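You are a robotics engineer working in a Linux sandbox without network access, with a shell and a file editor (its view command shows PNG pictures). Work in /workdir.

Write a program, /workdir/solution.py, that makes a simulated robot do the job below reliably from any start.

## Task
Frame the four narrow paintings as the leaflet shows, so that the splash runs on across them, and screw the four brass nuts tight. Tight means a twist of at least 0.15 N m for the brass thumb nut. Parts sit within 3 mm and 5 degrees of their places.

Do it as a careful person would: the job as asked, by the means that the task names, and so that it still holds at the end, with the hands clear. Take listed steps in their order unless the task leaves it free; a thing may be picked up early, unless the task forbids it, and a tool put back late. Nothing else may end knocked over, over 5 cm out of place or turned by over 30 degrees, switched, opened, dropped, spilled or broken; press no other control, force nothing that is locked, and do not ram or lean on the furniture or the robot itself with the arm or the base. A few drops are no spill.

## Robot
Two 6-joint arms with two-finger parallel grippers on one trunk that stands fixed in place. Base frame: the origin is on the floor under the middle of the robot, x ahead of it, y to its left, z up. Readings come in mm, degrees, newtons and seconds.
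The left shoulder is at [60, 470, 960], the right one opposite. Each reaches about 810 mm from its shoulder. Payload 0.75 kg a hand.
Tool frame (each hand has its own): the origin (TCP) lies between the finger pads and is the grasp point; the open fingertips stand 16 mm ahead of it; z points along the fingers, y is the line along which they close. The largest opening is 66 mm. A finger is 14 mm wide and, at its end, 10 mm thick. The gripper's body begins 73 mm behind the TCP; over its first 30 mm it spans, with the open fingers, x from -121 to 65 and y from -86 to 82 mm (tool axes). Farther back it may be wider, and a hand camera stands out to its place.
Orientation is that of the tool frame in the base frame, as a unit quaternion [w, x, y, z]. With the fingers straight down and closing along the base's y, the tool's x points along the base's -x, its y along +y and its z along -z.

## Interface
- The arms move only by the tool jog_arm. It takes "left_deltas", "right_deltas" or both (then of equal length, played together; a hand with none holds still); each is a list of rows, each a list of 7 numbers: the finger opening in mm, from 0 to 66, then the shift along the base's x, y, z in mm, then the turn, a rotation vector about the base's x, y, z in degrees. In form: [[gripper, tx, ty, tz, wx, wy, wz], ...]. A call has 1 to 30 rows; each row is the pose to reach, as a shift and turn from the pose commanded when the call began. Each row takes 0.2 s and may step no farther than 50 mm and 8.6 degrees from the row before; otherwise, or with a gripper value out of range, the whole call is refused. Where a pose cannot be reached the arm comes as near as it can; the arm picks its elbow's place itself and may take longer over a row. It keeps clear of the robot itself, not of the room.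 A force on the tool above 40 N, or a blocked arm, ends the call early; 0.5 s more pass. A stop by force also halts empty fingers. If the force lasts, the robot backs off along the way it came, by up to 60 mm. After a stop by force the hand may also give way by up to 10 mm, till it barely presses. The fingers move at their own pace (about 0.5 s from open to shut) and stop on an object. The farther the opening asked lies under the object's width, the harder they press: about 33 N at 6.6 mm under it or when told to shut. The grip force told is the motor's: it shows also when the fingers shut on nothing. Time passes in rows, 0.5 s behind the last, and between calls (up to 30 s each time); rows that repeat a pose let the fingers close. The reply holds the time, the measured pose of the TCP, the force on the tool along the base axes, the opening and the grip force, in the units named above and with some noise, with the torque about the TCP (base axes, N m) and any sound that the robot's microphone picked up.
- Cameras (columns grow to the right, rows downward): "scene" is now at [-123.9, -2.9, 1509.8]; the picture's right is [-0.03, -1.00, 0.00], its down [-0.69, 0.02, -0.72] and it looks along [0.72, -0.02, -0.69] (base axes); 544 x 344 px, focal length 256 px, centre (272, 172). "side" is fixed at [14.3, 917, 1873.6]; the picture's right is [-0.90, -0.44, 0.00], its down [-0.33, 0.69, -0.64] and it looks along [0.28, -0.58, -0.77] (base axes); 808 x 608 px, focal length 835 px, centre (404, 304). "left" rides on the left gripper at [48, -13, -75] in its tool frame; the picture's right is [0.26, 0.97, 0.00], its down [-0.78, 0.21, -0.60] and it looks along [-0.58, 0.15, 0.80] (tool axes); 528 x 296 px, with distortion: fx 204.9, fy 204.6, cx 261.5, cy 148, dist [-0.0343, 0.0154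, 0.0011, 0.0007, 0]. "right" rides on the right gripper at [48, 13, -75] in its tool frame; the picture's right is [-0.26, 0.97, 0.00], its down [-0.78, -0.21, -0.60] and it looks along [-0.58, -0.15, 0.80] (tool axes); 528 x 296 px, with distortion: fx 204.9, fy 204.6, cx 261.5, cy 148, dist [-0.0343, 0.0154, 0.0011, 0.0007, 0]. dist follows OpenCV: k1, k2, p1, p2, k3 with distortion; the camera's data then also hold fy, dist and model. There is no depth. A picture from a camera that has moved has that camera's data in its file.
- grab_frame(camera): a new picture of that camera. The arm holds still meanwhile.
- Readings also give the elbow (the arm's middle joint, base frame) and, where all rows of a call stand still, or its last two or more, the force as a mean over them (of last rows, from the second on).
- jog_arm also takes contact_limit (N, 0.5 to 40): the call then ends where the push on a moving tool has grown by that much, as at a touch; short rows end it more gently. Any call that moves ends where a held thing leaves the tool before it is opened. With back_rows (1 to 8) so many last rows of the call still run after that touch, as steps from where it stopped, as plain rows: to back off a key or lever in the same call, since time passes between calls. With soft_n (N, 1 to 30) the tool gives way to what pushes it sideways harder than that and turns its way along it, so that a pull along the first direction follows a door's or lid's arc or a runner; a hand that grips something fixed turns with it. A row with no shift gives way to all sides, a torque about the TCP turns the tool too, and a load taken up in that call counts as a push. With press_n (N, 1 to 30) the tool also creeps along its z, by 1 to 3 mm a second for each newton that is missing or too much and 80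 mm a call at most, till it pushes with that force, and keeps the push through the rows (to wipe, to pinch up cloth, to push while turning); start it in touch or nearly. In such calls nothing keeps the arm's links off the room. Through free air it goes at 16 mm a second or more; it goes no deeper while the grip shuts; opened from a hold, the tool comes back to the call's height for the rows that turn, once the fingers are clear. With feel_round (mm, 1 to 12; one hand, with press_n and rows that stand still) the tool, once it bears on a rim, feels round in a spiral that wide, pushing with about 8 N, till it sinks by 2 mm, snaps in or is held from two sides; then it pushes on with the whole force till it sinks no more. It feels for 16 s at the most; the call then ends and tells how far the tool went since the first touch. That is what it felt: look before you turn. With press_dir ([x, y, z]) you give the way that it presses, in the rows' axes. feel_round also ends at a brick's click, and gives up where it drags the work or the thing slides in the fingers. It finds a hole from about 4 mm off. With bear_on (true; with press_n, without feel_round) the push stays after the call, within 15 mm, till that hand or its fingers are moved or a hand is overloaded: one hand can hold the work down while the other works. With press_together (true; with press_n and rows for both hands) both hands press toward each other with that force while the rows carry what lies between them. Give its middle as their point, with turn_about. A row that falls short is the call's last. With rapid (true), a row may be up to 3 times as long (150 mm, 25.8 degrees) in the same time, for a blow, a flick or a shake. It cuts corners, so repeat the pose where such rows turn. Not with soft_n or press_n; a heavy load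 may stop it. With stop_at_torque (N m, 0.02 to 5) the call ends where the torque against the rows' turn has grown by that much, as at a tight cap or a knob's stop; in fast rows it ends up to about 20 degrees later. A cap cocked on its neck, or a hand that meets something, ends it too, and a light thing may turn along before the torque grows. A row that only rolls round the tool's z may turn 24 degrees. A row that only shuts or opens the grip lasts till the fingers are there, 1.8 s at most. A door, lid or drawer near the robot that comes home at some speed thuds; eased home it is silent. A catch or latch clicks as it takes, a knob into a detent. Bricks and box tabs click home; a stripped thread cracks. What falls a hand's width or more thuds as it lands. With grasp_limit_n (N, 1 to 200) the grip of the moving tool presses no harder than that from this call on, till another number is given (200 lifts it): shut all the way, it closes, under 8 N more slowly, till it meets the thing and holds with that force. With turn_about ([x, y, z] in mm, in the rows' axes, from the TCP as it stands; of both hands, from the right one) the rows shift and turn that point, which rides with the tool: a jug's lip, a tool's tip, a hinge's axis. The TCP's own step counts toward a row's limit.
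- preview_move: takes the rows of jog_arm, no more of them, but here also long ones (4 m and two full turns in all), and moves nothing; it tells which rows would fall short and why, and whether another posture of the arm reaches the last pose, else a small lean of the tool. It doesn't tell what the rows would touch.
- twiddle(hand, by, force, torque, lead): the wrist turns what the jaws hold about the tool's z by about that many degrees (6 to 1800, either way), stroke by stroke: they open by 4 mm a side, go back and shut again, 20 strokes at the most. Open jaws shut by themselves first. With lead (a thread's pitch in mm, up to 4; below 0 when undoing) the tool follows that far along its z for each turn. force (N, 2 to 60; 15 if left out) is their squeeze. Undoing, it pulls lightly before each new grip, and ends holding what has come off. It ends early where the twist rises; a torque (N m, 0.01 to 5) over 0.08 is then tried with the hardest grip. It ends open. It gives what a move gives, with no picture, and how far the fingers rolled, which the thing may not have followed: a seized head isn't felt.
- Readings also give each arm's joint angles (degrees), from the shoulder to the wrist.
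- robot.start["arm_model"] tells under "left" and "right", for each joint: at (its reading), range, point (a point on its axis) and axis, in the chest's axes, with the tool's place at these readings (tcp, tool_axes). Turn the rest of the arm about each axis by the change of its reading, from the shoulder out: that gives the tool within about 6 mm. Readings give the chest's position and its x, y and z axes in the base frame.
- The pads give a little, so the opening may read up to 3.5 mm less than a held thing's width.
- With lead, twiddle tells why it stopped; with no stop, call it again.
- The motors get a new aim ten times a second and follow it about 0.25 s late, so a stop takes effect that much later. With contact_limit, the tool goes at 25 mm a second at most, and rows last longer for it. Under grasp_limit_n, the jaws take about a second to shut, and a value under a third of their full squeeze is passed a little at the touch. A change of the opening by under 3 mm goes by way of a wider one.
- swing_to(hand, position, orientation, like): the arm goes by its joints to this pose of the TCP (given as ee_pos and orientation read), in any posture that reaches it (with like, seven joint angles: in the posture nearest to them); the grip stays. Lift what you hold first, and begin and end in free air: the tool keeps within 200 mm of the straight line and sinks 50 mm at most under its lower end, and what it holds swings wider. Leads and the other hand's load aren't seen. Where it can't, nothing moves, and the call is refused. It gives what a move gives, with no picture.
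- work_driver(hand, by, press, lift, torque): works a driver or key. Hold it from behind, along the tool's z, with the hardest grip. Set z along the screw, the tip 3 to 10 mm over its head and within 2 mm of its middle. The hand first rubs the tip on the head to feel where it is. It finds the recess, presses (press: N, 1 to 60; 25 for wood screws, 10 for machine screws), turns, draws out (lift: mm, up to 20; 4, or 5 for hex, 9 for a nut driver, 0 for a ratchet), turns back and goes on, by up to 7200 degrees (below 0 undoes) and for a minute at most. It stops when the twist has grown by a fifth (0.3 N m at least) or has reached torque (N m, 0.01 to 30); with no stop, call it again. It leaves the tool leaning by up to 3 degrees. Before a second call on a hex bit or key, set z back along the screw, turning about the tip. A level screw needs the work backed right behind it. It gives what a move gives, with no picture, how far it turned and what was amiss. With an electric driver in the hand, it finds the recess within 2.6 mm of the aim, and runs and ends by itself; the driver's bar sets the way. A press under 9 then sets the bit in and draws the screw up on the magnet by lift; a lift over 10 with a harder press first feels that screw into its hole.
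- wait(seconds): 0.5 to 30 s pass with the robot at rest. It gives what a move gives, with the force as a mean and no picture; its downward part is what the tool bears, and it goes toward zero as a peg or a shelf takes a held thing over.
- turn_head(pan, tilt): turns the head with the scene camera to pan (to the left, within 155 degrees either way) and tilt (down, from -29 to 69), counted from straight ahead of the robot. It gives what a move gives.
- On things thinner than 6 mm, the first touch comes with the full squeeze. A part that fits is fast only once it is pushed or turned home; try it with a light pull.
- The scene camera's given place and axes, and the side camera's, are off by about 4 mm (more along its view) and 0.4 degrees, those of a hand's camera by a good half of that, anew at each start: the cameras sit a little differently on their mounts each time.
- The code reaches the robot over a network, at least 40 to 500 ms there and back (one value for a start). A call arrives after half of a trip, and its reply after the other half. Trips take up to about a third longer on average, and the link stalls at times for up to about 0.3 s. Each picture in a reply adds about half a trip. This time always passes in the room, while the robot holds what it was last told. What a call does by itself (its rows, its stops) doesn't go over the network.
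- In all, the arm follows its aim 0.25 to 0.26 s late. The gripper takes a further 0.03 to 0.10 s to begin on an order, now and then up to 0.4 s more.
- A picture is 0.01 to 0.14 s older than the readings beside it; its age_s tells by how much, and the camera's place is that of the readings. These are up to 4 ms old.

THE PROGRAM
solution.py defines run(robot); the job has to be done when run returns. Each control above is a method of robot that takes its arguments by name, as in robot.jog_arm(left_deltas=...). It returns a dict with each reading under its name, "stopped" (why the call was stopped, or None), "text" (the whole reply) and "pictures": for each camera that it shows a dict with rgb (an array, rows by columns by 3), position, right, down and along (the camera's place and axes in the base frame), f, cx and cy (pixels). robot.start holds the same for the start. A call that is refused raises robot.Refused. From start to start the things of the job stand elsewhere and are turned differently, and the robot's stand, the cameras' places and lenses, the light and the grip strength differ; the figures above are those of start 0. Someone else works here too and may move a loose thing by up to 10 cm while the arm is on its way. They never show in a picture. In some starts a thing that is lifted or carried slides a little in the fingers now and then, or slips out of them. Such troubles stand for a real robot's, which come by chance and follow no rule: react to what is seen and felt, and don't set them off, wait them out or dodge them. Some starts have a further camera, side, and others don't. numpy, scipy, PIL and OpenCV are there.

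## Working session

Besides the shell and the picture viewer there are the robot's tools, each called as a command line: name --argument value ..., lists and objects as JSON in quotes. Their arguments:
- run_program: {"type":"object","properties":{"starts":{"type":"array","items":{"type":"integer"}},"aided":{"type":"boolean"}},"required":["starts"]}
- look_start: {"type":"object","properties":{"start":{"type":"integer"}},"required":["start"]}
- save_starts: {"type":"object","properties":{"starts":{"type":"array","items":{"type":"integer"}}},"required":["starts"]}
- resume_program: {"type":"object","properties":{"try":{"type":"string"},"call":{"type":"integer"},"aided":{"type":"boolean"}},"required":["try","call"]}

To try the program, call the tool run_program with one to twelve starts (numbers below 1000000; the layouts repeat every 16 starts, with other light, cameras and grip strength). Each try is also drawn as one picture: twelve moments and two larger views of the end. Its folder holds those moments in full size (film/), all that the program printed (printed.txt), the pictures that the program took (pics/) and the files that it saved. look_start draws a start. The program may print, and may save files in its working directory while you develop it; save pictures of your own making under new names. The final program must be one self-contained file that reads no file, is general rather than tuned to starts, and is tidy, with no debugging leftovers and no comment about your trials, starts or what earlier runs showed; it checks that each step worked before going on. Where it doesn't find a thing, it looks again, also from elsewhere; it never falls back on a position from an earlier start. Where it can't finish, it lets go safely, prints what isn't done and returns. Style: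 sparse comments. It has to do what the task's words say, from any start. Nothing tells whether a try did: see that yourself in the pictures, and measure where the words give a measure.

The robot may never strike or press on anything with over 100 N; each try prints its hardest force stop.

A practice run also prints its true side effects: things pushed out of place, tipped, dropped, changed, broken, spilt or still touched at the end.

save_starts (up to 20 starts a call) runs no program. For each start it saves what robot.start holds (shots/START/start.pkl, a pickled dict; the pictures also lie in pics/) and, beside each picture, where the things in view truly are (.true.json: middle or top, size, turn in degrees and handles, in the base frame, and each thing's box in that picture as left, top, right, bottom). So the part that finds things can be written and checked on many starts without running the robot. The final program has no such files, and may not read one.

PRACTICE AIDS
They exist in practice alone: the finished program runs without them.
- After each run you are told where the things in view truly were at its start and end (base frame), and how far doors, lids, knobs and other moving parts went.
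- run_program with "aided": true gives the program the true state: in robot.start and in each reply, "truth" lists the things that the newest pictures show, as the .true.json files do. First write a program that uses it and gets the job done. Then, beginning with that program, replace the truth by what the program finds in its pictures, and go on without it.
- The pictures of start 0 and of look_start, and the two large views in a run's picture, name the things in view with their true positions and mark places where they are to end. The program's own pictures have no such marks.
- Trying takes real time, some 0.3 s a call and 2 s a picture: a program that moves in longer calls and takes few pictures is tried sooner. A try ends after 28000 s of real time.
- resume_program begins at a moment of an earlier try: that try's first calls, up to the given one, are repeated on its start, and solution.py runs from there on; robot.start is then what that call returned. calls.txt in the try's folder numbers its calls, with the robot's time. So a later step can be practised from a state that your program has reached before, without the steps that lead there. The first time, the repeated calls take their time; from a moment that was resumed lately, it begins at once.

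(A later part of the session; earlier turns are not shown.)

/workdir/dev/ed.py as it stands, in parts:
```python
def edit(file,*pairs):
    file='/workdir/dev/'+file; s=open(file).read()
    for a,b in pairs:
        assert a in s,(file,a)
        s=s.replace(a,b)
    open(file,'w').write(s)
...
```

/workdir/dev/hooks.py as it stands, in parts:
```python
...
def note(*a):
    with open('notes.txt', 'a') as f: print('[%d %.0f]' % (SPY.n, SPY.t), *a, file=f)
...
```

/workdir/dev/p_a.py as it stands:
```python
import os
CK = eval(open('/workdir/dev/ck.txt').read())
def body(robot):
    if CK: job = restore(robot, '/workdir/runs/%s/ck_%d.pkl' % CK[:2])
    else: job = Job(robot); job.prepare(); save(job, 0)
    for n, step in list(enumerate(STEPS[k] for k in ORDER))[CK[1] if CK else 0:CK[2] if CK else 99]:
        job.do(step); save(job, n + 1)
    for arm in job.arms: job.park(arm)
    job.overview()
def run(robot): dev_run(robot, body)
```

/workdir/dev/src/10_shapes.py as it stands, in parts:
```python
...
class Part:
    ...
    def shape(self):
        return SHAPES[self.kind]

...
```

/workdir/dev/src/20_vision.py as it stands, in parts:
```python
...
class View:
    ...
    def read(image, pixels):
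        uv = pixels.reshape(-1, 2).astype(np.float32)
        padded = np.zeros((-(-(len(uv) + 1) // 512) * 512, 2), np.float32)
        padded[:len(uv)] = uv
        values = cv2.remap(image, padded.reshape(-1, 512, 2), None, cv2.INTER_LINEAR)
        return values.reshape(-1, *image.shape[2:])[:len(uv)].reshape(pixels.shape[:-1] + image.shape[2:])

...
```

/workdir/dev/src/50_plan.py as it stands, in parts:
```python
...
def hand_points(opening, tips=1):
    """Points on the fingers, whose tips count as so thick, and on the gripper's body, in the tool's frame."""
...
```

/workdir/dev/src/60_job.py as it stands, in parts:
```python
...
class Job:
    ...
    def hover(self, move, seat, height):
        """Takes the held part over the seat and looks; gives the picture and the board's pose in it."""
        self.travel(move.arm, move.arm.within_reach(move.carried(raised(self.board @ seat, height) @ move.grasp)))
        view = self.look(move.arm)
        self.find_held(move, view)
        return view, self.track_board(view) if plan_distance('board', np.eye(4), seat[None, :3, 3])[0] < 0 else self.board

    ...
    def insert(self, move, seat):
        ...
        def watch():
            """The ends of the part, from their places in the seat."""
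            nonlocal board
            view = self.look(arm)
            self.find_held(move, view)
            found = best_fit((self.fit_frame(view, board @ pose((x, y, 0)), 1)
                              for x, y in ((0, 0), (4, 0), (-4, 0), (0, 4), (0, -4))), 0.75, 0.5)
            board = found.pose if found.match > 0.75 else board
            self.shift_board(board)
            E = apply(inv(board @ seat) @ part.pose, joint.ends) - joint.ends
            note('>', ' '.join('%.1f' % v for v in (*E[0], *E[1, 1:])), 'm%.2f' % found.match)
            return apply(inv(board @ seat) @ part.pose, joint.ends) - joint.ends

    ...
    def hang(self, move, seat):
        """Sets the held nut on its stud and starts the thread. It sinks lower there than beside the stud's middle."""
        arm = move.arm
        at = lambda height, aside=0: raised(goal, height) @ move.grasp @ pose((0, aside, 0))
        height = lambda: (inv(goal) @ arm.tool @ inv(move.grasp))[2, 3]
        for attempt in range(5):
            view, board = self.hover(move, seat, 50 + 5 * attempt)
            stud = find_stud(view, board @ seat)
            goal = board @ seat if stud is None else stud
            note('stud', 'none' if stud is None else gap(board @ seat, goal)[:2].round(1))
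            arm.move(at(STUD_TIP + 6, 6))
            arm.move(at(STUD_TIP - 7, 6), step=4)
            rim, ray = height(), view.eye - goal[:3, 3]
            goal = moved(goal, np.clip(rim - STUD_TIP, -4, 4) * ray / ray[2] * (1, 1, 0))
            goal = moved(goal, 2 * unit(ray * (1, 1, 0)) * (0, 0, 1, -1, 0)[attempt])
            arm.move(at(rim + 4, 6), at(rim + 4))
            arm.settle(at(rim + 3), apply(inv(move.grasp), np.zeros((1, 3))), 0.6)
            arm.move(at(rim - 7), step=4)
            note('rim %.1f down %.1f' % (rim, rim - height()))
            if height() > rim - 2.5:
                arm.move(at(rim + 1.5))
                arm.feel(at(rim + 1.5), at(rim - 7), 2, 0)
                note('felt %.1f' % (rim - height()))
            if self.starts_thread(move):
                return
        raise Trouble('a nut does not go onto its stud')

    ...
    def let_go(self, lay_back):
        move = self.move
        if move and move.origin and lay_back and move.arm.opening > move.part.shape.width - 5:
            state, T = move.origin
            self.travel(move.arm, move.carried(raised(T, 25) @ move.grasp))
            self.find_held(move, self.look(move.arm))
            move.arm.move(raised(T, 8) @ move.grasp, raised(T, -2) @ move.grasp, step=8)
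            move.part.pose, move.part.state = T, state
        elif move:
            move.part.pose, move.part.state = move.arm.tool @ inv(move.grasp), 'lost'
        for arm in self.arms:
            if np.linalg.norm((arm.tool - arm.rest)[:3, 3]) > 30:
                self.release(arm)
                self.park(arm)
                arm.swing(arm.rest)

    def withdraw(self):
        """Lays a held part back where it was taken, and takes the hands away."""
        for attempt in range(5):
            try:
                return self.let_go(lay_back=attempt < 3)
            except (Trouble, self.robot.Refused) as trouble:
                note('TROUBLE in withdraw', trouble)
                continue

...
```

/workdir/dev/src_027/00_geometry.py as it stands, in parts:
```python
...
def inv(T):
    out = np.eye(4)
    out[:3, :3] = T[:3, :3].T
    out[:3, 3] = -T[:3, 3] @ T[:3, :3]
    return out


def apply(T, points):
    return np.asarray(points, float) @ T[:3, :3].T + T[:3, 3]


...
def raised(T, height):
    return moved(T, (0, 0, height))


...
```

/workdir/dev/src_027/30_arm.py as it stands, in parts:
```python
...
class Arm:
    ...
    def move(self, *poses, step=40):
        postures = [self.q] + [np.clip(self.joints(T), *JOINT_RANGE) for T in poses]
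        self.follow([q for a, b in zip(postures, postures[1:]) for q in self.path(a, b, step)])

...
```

```bash
cd /workdir; cat dev/src/10_shapes.py | sed -n 1,162p; cat dev/src/45_bench.py
```

```text
# ---------------------------------------------------------------- the parts

def cuboid(length, width, low, high, x=0, chamfer=0):
    levels = [(0, low), (0, high - chamfer), (chamfer, high)] if chamfer else [(0, low), (0, high)]
    return np.array([(x + a * (length / 2 - c), b * (width / 2 - c), z)
                     for c, z in levels for a in (-1, 1) for b in (-1, 1)], float)


def lathe(profile, x=0, y=0, sides=16):
    angles = np.arange(sides) * 2 * np.pi / sides
    return np.array([(x + r * np.cos(a), y + r * np.sin(a), z) for r, z in profile for a in angles])


def edge_samples(corners, step=4):
    """Rows of point, tangent, the two faces' normals and the length that the point stands for."""
    hull = ConvexHull(corners)
    normals, rows = hull.equations[:, :3], []
    for i, triangle in enumerate(hull.simplices):
        for k, j in enumerate(hull.neighbors[i]):
            if j > i and normals[i] @ normals[j] < 0.9999:
                a, b = corners[np.delete(triangle, k)]
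                length = np.linalg.norm(b - a)
                count = int(np.ceil(length / step))
                rows += [np.r_[a + (n + 0.5) / count * (b - a), (b - a) / length,
                               normals[i], normals[j], length / count] for n in range(count)]
    return np.array(rows)


FACES = ('canvas', 'light', 'bore')  # sought at the edge of the top face, not at the outline


class Shape:
    """Convex pieces, each with the colour that its outline is sought in (or None)."""

    def __init__(self, *pieces, upright=np.eye(4)):
        self.upright = upright
        self.pieces, self.colours = zip(*pieces)
        self.corners = np.vstack(self.pieces)
        self.boxes = np.array([(corners.min(0), corners.max(0)) for corners, _ in pieces])
        self.length, self.width, self.height = self.boxes[:, 1].max(0) - self.boxes[:, 0].min(0)
        self.edges = []
        for k, (corners, colour) in enumerate(pieces):
            rows = edge_samples(corners)
            if colour in FACES:
                self.edges.append(rows[rows[:, 2] > corners[:, 2].max() - 0.1] * np.r_[np.ones(12), 1 + 2 * (colour == 'bore')])
            else:
                self.edges.append(rows[distance_to(np.delete(self.boxes, k, 0), rows[:, :3]) > 0.1])

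    def outline(self, eye):
        """For each piece the edge samples that bound it as seen from the eye."""
        for k, (rows, colour) in enumerate(zip(self.edges, self.colours)):
            ray = eye - rows[:, :3]
            facing = [(ray * rows[:, n:n + 3]).sum(1) > 0 for n in (6, 9)]
            if colour in FACES:
                yield k, rows
            elif colour:
                yield k, rows[facing[0] != facing[1]]

    def hides(self, points, eye, but=None):
        """Which of the points have a piece between them and the eye."""
        boxes = self.boxes if but is None else np.delete(self.boxes, but, 0)
        ray = unit(eye - points)[:, None, None] + 1e-9
        t = (boxes + [[-0.7], [0.7]] - points[:, None, None]) / ray
        enter, leave = t.min(2).max(2), t.max(2).min(2)
        return ((enter < leave) & (leave > 2.5)).any(1)


def distance_to(boxes, points):
    if not len(boxes):
        return np.full(len(points), np.inf)
    out = np.maximum(boxes[:, 0] - points[:, None], points[:, None] - boxes[:, 1])
    return (np.linalg.norm(np.maximum(out, 0), axis=2) + np.minimum(out.max(2), 0)).min(1)


@functools.cache
def rail(length, lap_low, bores=True):
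    ends = (10 - length / 2, length / 2 - 10)
    return Shape((cuboid(length - 40, 20, 0, 24), 'rail'),
                 *[(cuboid(20, 20, lap_low, lap_low + 12, x), 'rail') for x in ends],
                 *[(lathe([(3.5, lap_low + 11), (3.5, lap_low + 12)], x, sides=20), 'bore') for x in ends if bores])


def tipped(shape, turn):
    """The shape as it lies after a quarter turn."""
    corners = apply(pose(turn=turn), shape.corners)
    T = pose(-np.r_[(corners.min(0) + corners.max(0))[:2] / 2, corners[:, 2].min()], turn)
    pieces = [(apply(T, piece), colour) for piece, colour in zip(shape.pieces, shape.colours) if colour != 'bore']
    return Shape(*pieces, upright=T @ shape.upright)


PLATE = 6
ROWS = (97.5, 32.5, -32.5, -97.5)
STUDS = [(x, y) for x in (97, -97) for y in (144.5, -144.5)]
BOARD = Shape((cuboid(214, 309, 0, PLATE), 'dark'),
              *[(lathe([(4, PLATE), (4, 15.5), (2.5, 17)], x, y, 12), 'pale') for x in (-40, 40) for y in ROWS],
              *[(lathe([(3, PLATE), (3, 38), (2.2, 39)], x, y, 12), 'steel') for x, y in STUDS])
SHAPES = {
    'board': BOARD,
    'block': Shape((cuboid(129, 29, 0, 15, chamfer=1.5), 'pine')),
    'painting': Shape((cuboid(150, 50, 0, 16), 'canvas')),
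    'long rail': rail(309, 0),
    'short rail': rail(214, 12),
    'nut': Shape((lathe([(10.5, 0), (10.5, 14), (8.5, 16)], sides=24), 'brass')),
}
for name in ('block', 'long rail', 'short rail', 'nut'):
    turn = (0, 90, 0) if name == 'nut' else (90, 0, 0)
    SHAPES['fallen ' + name] = tipped(SHAPES[name], turn)
    SHAPES['upturned ' + name] = tipped(SHAPES['fallen ' + name], turn)
HOLES = {'block': (-40, 40), 'nut': (0,)}  # where the underside has blind holes
ROUND = ('nut', 'upturned nut')
PAINTING_SEAT, RAIL_TOP = 9, PLATE + 24
# Kind, seat on the board and panel, in the leaflet's order.
STEPS = ([('block', flat(0, y, PLATE), None) for y in ROWS]
         + [('painting', flat(0, ROWS[k], PAINTING_SEAT), k) for k in (3, 2, 1, 0)]
         + [('long rail', flat(x, 0, PLATE, 90), None) for x in (-97, 97)]
         + [('short rail', flat(0, y, PLATE), None) for y in (144.5, -144.5)]
         + [('nut', flat(x, y, RAIL_TOP), None) for x, y in STUDS])
ORDER = [*range(12), *range(4, 8), *range(12, 16), *range(4, 8)]  # the paintings are checked twice more
MAT_TOP, TABLE_TOP = 746, 740


@dataclass(eq=False)
class Part:
    kind: str
    pose: np.ndarray
    state: str = 'loose'
    panel: int = None
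    turns: float = 0

    @property
    def name(self):
        return self.kind.removeprefix('fallen ').removeprefix('upturned ')

    @property
    def shape(self):
        return SHAPES[self.kind]

    @property
    def on_board(self):
        """The shape with the edges that show against the backboard."""
        if 'rail' in self.kind:
            return rail(self.shape.length, self.shape.boxes[1, 0, 2], bores=False)
        return light_outline(self.panel) if self.kind == 'painting' else self.shape


def plan_distance(kind, T, points):
    """How far the points are outside a part's ground plan."""
    half = np.array([SHAPES[kind].length, SHAPES[kind].width]) / 2
    return distance_to(np.array([[-half, half]]), apply(inv(T), points)[:, :2])


@functools.cache
def plan_points(kind):
    points = grid(span(SHAPES[kind].length / 2, 6), span(SHAPES[kind].width / 2, 6), [0])
    return points[np.linalg.norm(points, axis=1) < 12] if kind in ROUND else points


def apart(kind, T, other, U):
    """The room between two parts in plan; below zero where they overlap."""
    return plan_distance(other, U, apply(T, plan_points(kind))).min()


# ---------------------------------------------------------------- the workbench

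class Bench:
    """The robot's stand, and the mat and leaflet, which lie round the place where the board is at first."""

    def __init__(self, board):
        self.origin = flat(*board[:2, 3], 0)
        self.mat = board[:2, 3] + np.array([(-140, -450), (230, 450)])
        self.area = board[:2, 3] + np.array([(-140, -660), (400, 660)])
        self.leaflet = apply(self.origin, [(x, y, z) for x, z in ((249, 741), (396, 1005), (440, 741)) for y in (-212, 212)])
        self.leaflet_faces = ConvexHull(self.leaflet).equations

    def inside_mat(self, points):
        """How far the points are inside the mat's edge."""
        return -distance_to(self.mat[None], np.asarray(points)[:, :2])

    def height(self, points, solids=()):
        """The height of the bench at the points, or of the solids there that can bear something."""
        heights = np.where(self.inside_mat(points) > 0, MAT_TOP, TABLE_TOP) * 1.0
        for shape, T in solids:
            for box in shape.boxes if shape.length > 30 else ():
                top = T[2, 3] + (box[1, 2] - (points[:, :2] - T[:2, 3]) @ T[:2, 2]) / T[2, 2]
                over = distance_to(box[None, :, :2], apply(inv(T), np.c_[points[:, :2], top])[:, :2]) < 0
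                heights[over] = np.maximum(heights, top)[over]
        return heights

    def ground(self, corners, step=8, solids=()):
        points = grid(np.arange(*corners[:, 0], step), np.arange(*corners[:, 1], step))
        return np.c_[points, self.height(points, solids)]

    def from_leaflet(self, points):
        return (points @ self.leaflet_faces[:, :3].T + self.leaflet_faces[:, 3]).max(1)

    def clearance(self, points):
        """How far the points are from the leaflet and from the robot's stand."""
        return np.minimum(self.from_leaflet(points), np.maximum(points[:, 0] - 200, points[:, 2] - 825))

    def candidates(self, view, kind, panel, area, solids=()):
        """Places in the area that look like a part of the kind, the best first: (score, pose)."""
        shape, far = SHAPES[kind], view.eye[2] > 1300
        centres = self.ground(area, 3 if kind == 'nut' else 6 if panel is None else 9, solids)
        tops = centres + (0, 0, shape.height)
        pixels = view.project(tops)
        likely = (abs(pixels - view.centre) < view.centre).all(1) & (self.from_leaflet(centres) > -25)
        if panel is None:
            coloured, seen = view.read(view.colours[shape.colours[0]], pixels) > 0.4, view.sees(tops)
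            likely &= coloured & seen if far or kind == 'nut' else coloured | ~seen
            rough, fine = (functools.partial(rate, view, kind, margin=margin) for margin in (8, 5 if far else 3))
        else:
            rough = fine = splash_rating(view, panel, np.linalg.norm(view.eye - tops.mean(0)))
        centres, turn = centres[likely], 0 if kind == 'nut' else 300 / shape.length
        if not len(centres):
            return []
        yaws = np.arange(0, 180, 3 * turn or 180) if panel is None else np.arange(0, 360, 12)
        scores = np.array([rough(np.c_[centres, np.full(len(centres), yaw)]) for yaw in yaws])
        places, scores, found = np.c_[centres, yaws[scores.argmax(0)]], scores.max(0), []
        while len(found) < 9 and scores.max() > 0.2:
            best = places[scores.argmax()]
            scores[np.linalg.norm(places[:, :2] - best[:2], axis=1) < max(shape.width * 0.7, 18)] = 0
            place, score = climb(fine, best, [(3, 2 * turn), (2, turn), (1.2, turn / 2)][panel is None:])
            found.append((score, flat(*place)))
        return sorted((offer for offer in found if offer[0] > (0.33 if panel is None else 0.6)), key=lambda offer: -offer[0])

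    def detect(self, view, board):
        """All the parts; those that do not show apart from the others are lost."""
        parts = [Part(kind, board, 'lost', panel) for kind, _, panel in STEPS]
        taken, view = [('board', board)], view.without([self.leaflet], 0)
        for group in (['painting'], ['long rail', 'short rail', 'block'], ['nut']):
            if 'nut' in group:
                view.cover([apply(T, SHAPES[kind].corners) for kind, T in taken if kind == 'painting'], 0)
            sorts = {(part.kind, part.panel) for part in parts if part.kind in group}
            offers = [(score, T, sort) for sort in sorts for score, T in self.candidates(view, *sort, self.area)]
            for _, T, sort in sorted(offers, key=lambda offer: -offer[0]):
                part = next((part for part in parts if (part.kind, part.panel, part.state) == (*sort, 'lost')), None)
                if part and all(apart(part.kind, T, *rival) > -6 for rival in taken):
                    part.pose, part.state = T, 'loose'
                    taken.append((part.kind, T))
        return parts

    def rest(self, kind, T, solids):
        """The pose in which a part comes to lie when it is lowered at T."""
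        plan = plan_points(kind) * (0.98, 0.85, 1)
        heights = self.height(apply(T, plan), solids)
        a, b, z = linprog((0, 0, 1), -(plan + (0, 0, 1)), -heights, bounds=[(-0.6, 0.6), (-0.6, 0.6), (0, None)]).x
        return raised(T, z - T[2, 3]) @ pose(turn=np.degrees(np.arctan([b, -a, 0])))

    def lies(self, view, name, T, solids):
        """The ways in which a part that is seen at T may lie there: (kind, pose)."""
        ray = view.eye - apply(T, (0, 0, SHAPES[name].height))
        at = lambda z: moved(T, (z - T[2, 3]) * ray / ray[2])
        heights = self.height(apply(T, plan_points(name)), solids)
        if name == 'nut':
            levels = np.unique(np.percentile(heights, (10, 50, 90), method='nearest').round())
            poses = [at(z) for z in levels if z == levels[-1] or self.height(apply(at(z), lathe([(8, 0)])), solids).max() < z + 7]
            forms = [('fallen ', yaw) for yaw in range(0, 180, 30)]
        else:
            resting, level = self.rest(name, at(self.rest(name, T, solids)[2, 3]), solids), at(np.median(heights))
            half = gap(resting, level) / 2
            poses = [resting, level, resting @ pose(half[:3], half[3:])] if abs(half).max() > 0.2 else [level]
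            forms = [('fallen ', 0), ('fallen ', 180), ('upturned ', 0)][:{'painting': 0, 'block': 1}.get(name)]
        return [(form + name, U @ flat(0, 0, 0, yaw)) for form, yaw in [('', 0)] + forms for U in poses]

    def refine(self, view, kind, T, others, loosely):
        """Fits a loose part's pose; at the mat's edge or on other parts it may lie aslant."""
        inside = self.inside_mat(apply(T, plan_points(kind)))
        level = tilt_of(T) < 0.4 and (inside.min() > 4 or inside.max() < -4)
        lean = 0.3 if level and not loosely else 1
        tilts = np.minimum(lean ** 3 * 350 / np.array([SHAPES[kind].width, SHAPES[kind].length]), 8) + 0.2
        turns = (0.01, tilts[1], 20) if kind == 'fallen nut' else (*tilts, 0.01 if kind in ROUND else 3)
        found = fit(view, [(SHAPES[kind], np.eye(4))], T, [4, 4, 3.5 * lean, *turns], (6, 4, 2, 2), others)
        found.kind = kind
        return found

    def best_lie(self, view, guesses, others):
        """The best fit from any of the guesses (kind, pose)."""
        shifts = [(0, 0), (-6, 0), (6, 0), (0, -4), (0, 4)] + [(x, 0) for x in (-14, 14, -22, 22) if 'nut' not in guesses[0][0]]
        for loosely in (False, True):
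            found = best_fit(best_fit((self.refine(view, kind, T @ pose((x, y, 0)), others, loosely) for kind, T in guesses), 1)
                             for x, y in shifts)
            if found.match > 0.72:
                break
        return found
```

```bash
cd /workdir; python - <<'EOF'
exec(open('dev/ed.py').read())
edit('src/60_job.py',
("        for attempt in range(5):\n            view, board = self.hover(move, seat, 50 + 5 * attempt)",
 "        for attempt in range(2):\n            view, board = self.hover(move, seat, 50 + 5 * attempt)"),
("(0, 0, 1, -1, 0)[attempt])", "(0, 0, 0, 1, 0, -1)[(2 * self.setbacks + attempt) % 6])"),
("""            move.arm.move(raised(T, 8) @ move.grasp, raised(T, -2) @ move.grasp, step=8)
""",
"""            tips = apply(move.grasp, hand_points(move.part.shape.width))[:, 2].min()
            move.arm.move(*(raised(T, max(-2, 2 - tips) + height) @ move.grasp for height in (10, 0)), step=6)
"""),
("""            E = apply(inv(board @ seat) @ part.pose, joint.ends) - joint.ends
            note('>', ' '.join('%.1f' % v for v in (*E[0], *E[1, 1:])), 'm%.2f' % found.match)
""",
"""            note('>', ' '.join('%.1f' % v for v in np.delete(apply(inv(board @ seat) @ part.pose, joint.ends) - joint.ends, 3)), 'm%.2f' % found.match)
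"""),
("lay_back=attempt < 3", "lay_back=attempt < 2"),
)
EOF
cat dev/ck.sh; cat dev/build.sh; cat dev/keep.sh; df -h /workdir | tail -1
```

```text
#!/bin/bash
# ck.sh body.py run from to : dev build that restores that checkpoint
cd /workdir; dev/build.sh $1 >/dev/null
if [ -n "$2" ]; then python - "$@" <<'P'
import sys,base64
s=open('solution.py').read(); _,_,run,a,b=sys.argv
s=s.replace("eval(open('/workdir/dev/ck.txt').read())",repr((run,int(a),int(b))))
s=s.replace("pickle.load(open(file, 'rb'))","pickle.loads(__import__('base64').b64decode(%r))"%base64.b64encode(open('runs/%s/ck_%s.pkl'%(run,a),'rb').read()))
open('solution.py','w').write(s)
P
grep "CHECKPOINT $3 " runs/$2/notes.txt; head -3 runs/$2/calls.txt | cut -c1-100
else sed -i "s|eval(open('/workdir/dev/ck.txt').read())|None|" solution.py; fi
#!/bin/bash
# build.sh            -> final program;  build.sh X.py -> dev build with hooks and dev/X.py
cd /workdir
if [ -z "$1" ]; then cat dev/src/*.py > solution.py; else cat dev/src/*.py dev/hooks.py dev/$1 > solution.py; fi
python -m py_compile solution.py && wc -l solution.py
#!/bin/bash
for d in /workdir/runs/$1_start*; do cp -rl $d/pics /workdir/data/$(basename $d); done
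/dev/vda        252G  4.3G   77G   6% /
```

```bash
cd /workdir; grep -l "plan fallen" runs/02[2-9]_*/notes.txt | while read f; do echo $f; grep "plan fallen\|plan upturned" $f | cut -c1-100 | awk '{k=$4 $5 $6 $7; if(k!=p) print; p=k}' | head -5; done; ls dev/p_*; cat dev/p_t.py | head -50
```

```text
runs/022_start51/notes.txt
[434 787] plan fallen long rail left>(455,197,754,150) p28 o114 r-5 c15 at [509. -72. 746.]
[449 819] plan fallen long rail left>(508,194,754,119) p0 o10 r0 c6 at [458. 196. 746.]
runs/022_start53/notes.txt
[336 640] plan fallen long rail right>(460,-517,748,0) p0 o10 r0 c6 at [ 462. -517.  738.]
runs/022_start54/notes.txt
[366 615] plan fallen long rail left>(458,259,754,-30) p0 o10 r0 c6 at [461. 227. 745.]
runs/023_start57/notes.txt
[70 153] plan fallen block right>(306,-266,751,90) p20 o0 r10 c9 at [332.  -2. 759.]
[74 172] plan fallen block right>(306,-266,751,90) p28 o27 r10 c15 at [327.   1. 759.]
[79 186] plan fallen block right>(306,-266,751,90) p10 o0 r0 c6 at [330.   7. 752.]
[124 292] plan fallen block right>(306,-266,751,90) p20 o0 r0 c6 at [334.  -1. 752.]
[154 362] plan fallen block right>(306,-266,751,90) p10 o0 r0 c6 at [327. -11. 751.]
runs/023_start58/notes.txt
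[350 632] plan fallen long rail right>(465,-290,746,29) p10 o80 r0 c43 at [532. -45. 746.]
runs/023_start60/notes.txt
[337 631] plan fallen short rail right>(475,-331,746,-149) p0 o10 r0 c40 at [ 408. -347.  746.]
runs/023_start61/notes.txt
[359 591] plan fallen short rail right>(470,-459,740,0) p0 o10 r0 c40 at [ 471. -461.  740.]
runs/023_start63/notes.txt
[331 667] plan fallen long rail left>(445,294,746,-30) p0 o10 r0 c40 at [442. 309. 746.]
[790 1522] plan fallen long rail left>(445,294,746,150) p10 o10 r0 c42 at [440. 292. 746.]
runs/023_start64/notes.txt
[339 577] plan fallen long rail right>(304,-459,740,0) p0 o10 r0 c41 at [ 505. -468.  739.]
[415 711] plan fallen long rail right>(404,-459,740,0) p10 o10 r0 c43 at [ 577. -473.  739.]
[427 732] plan fallen long rail right>(304,-459,740,0) p20 o10 r0 c42 at [ 404. -459.  740.]
runs/023_start65/notes.txt
[519 1399] plan fallen long rail right>(428,-508,740,0) p0 o10 r0 c40 at [ 429. -516.  739.]
[1013 2194] plan fallen long rail right>(428,-508,740,180) p10 o10 r0 c42 at [ 431. -509.  738.]
runs/023_start66/notes.txt
[323 594] plan fallen long rail left>(450,320,746,29) p0 o10 r0 c40 at [448. 239. 745.]
[355 645] plan fallen long rail left>(450,320,746,-149) p0 o10 r0 c41 at [448. 322. 746.]
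[434 767] plan fallen long rail left>(450,320,746,29) p10 o10 r0 c41 at [453. 323. 745.]
[552 957] plan fallen long rail left>(450,320,746,-149) p10 o10 r0 c42 at [451. 321. 746.]
[630 1076] plan fallen long rail left>(450,320,746,29) p20 o10 r0 c42 at [447. 321. 745.]
runs/023_start91/notes.txt
[514 1059] plan fallen nut left>(375,343,753,150) p42 o0 r0 c6 at [460. -32. 772.]
[520 1083] plan fallen nut right>(384,-311,746,29) p10 o0 r0 c42 at [450. -31. 770.]
[522 1091] plan fallen nut right>(375,-316,753,-150) p42 o0 r0 c7 at [453. -39. 770.]
[536 1122] plan fallen nut left>(375,343,753,150) p42 o0 r0 c7 at [465. -33. 771.]
[588 1265] plan fallen nut right>(434,-302,753,90) p28 o0 r0 c13 at [460. -36. 771.]
runs/024_start35/notes.txt
[63 148] plan fallen nut left>(472,347,753,59) p28 o0 r-12 c11 at [403. 195. 746.]
runs/024_start48/notes.txt
[89 181] plan fallen nut left>(291,447,753,180) p42 o0 r0 c8 at [476. 443. 746.]
[92 186] plan fallen nut left>(481,438,753,-59) p28 o0 r0 c7 at [476. 443. 746.]
[97 201] plan fallen nut left>(291,447,753,180) p42 o0 r0 c7 at [533. 535. 755.]
runs/025_start35/notes.txt
[57 141] plan fallen long rail right>(574,-648,748,0) p0 o10 r0 c5 at [ 575. -646.  740.]
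[104 243] plan fallen nut left>(474,347,753,59) p28 o0 r0 c6 at [335. 440. 740.]
[106 248] plan fallen nut left>(399,268,746,150) p0 o0 r0 c40 at [335. 440. 740.]
[118 270] plan fallen nut left>(476,343,752,29) p20 o0 r0 c16 at [398. 270. 746.]
runs/025_start48/notes.txt
[56 123] plan fallen short rail right>(584,-538,748,29) p10 o10 r0 c6 at [ 550. -540.  739.]
[152 317] plan fallen nut left>(481,439,753,-59) p28 o0 r0 c7 at [342. 447. 744.]
[154 322] plan fallen nut left>(292,447,752,180) p28 o0 r-24 c25 at [342. 447. 746.]
[156 329] plan fallen nut left>(481,439,753,-59) p28 o0 r0 c7 at [342. 448. 744.]
[162 347] plan fallen nut left>(292,447,752,180) p28 o0 r-24 c25 at [341. 448. 746.]
runs/025_start57/notes.txt
[86 209] plan fallen short rail right>(439,-585,748,150) p0 o10 r0 c6 at [ 469. -598.  740.]
[103 242] plan fallen short rail right>(474,-585,748,150) p0 o10 r0 c5 at [ 444. -581.  740.]
runs/025_start58/notes.txt
[72 161] plan fallen short rail right>(599,-562,748,29) p0 o10 r0 c6 at [ 604. -569.  739.]
runs/026_start35/notes.txt
[57 140] plan fallen long rail right>(433,-563,749,180) p0 o10 r0 c22 at [ 575. -579.  739.]
[74 175] plan fallen long rail right>(503,-563,749,180) p0 o10 r0 c22 at [ 435. -562.  739.]
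[102 299] plan fallen short rail right>(398,-633,749,180) p0 o10 r0 c23 at [ 479. -489.  747.]
[117 414] plan fallen short rail right>(433,-633,749,180) p0 o10 r10 c26 at [ 473. -488.  749.]
[128 492] plan fallen short rail right>(398,-633,749,180) p0 o10 r0 c23 at [ 479. -489.  747.]
runs/026_start52/notes.txt
[56 144] plan fallen short rail right>(366,-578,740,-30) p0 o10 r0 c40 at [ 578. -583.  741.]
[70 172] plan fallen short rail right>(576,-570,749,180) p0 o68 r-5 c28 at [ 367. -577.  740.]
[87 207] plan fallen short rail right>(370,-571,749,150) p0 o10 r0 c22 at [ 577. -574.  739.]
runs/026_start57/notes.txt
[56 137] plan fallen short rail right>(362,-585,749,-150) p0 o10 r0 c22 at [ 543. -523.  739.]
[73 176] plan fallen short rail right>(580,-585,749,150) p0 o10 r0 c22 at [ 364. -587.  739.]
runs/026_start58/notes.txt
[77 183] plan fallen short rail right>(525,-407,755,180) p0 o68 r0 c10 at [ 528. -404.  745.]
runs/027_start104/notes.txt
[455 1229] plan fallen nut left>(545,228,753,-59) p28 o0 r12 c13 at [510.  25. 744.]
[488 1412] plan fallen nut left>(443,301,752,150) p28 o0 r0 c17 at [510.  27. 746.]
[490 1426] plan fallen nut left>(545,228,753,-59) p28 o0 r24 c17 at [510.  27. 746.]
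[524 1572] plan fallen nut left>(443,301,752,150) p28 o0 r0 c18 at [512.  27. 746.]
[526 1585] plan fallen nut left>(545,228,753,-59) p28 o0 r12 c15 at [512.  28. 746.]
runs/027_start110/notes.txt
[462 954] plan upturned nut right>(425,-315,755,90) p28 o0 r0 c7 at [425. -13. 771.]
[466 980] plan fallen nut right>(416,-327,753,-150) p42 o0 r0 c7 at [433. -17. 771.]
[479 1052] plan upturned nut right>(425,-315,755,90) p28 o0 r0 c8 at [425. -13. 771.]
[483 1068] plan fallen nut right>(416,-327,753,-150) p42 o0 r0 c8 at [437. -16. 771.]
[496 1133] plan upturned nut left>(425,329,755,-90) p28 o0 r0 c8 at [426. -20. 772.]
runs/027_start97/notes.txt
[488 974] plan fallen nut right>(516,-317,746,-30) p35 o0 r-12 c68 at [ 641. -109.  746.]
dev/p_a.py
dev/p_b.py
dev/p_data.py
dev/p_f.py
dev/p_h.py
dev/p_k.py
dev/p_n.py
dev/p_t.py
dev/p_u.py
# the whole job, with parts tipped over on purpose and with drops
CK = eval(open('/workdir/dev/ck.txt').read())
DROP_P, FORCE_TIPS = 0.12, True
ARMED = [False]
old_jog, old_hover = Arm.jog, Job.hover
def jog(arm, rows, aim, **k):
    if ARMED[0] and len(rows) > 4:
        ARMED[0] = False
        n = RNG.integers(2, len(rows) - 1); wide = min(66, arm.opening + 9)
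        old_jog(arm, rows[:n] + [(wide, *r[1:]) for r in rows[n:n + 1] * 2], aim, **k)
        arm.aim = arm.q - arm.play(arm.q)[0]; note('DROP at', arm.tool[:3, 3].round())
        arm.move(arm.within_reach(raised(arm.tool, 15))); arm.set_grip(0)
        raise Trouble('forced drop')
    return old_jog(arm, rows, aim, **k)
def hover(job, move, *a):
    ARMED[0] = RNG.random() < DROP_P and not QUIET[0]
    try: return old_hover(job, move, *a)
    finally: ARMED[0] = False
Arm.jog, Job.hover = jog, hover
def force_tip(job, name, times):
    parts = [p for p in job.parts if p.kind == name and p.state == 'loose']
    if not parts: return
    part = parts[RNG.integers(len(parts))]; seat = next(s for k, s, _ in STEPS if k == name)
    global tilts; keep = tilts; note('TRIAL', name, times); QUIET[0] = 1
    try:
        tilts = lambda part: [(tuple(-v for v in t), c) for t, c in keep(part)]
        job.plan = lambda parts, seat, seen=(): job.planner(parts[0]).tipping()
        for k in range(times):
            job.fetch([part], seat); note('forced', desc(job.move)); job.put(job.move)
    except Trouble as t: note('TROUBLE forced', t); job.withdraw()
    finally: tilts = keep; del job.plan; QUIET[0] = 0
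    part.state, part.kind = 'lost', name
def body(robot):
    global RNG
    if CK: job = restore(robot, '/workdir/runs/%s/ck_%d.pkl' % CK[:2])
    else: job = Job(robot); job.prepare(); save(job, 0)
    RNG = np.random.default_rng(int(job.board[0, 3] * 1000))
    for n, step in list(enumerate(STEPS))[CK[1] if CK else 0:CK[2] if CK else 16]:
        if FORCE_TIPS and n in (3, 9, 10, 12, 14) and RNG.random() < 0.6: force_tip(job, step[0], 1 + (RNG.random() < 0.35))
        job.do(step); save(job, n + 1)
    job.withdraw(); job.overview()
def run(robot): dev_run(robot, body)
```

```bash
cd /workdir; dev/ck.sh p_a.py; grep -n "^CK" solution.py
```

```text
2006:CK = None
```

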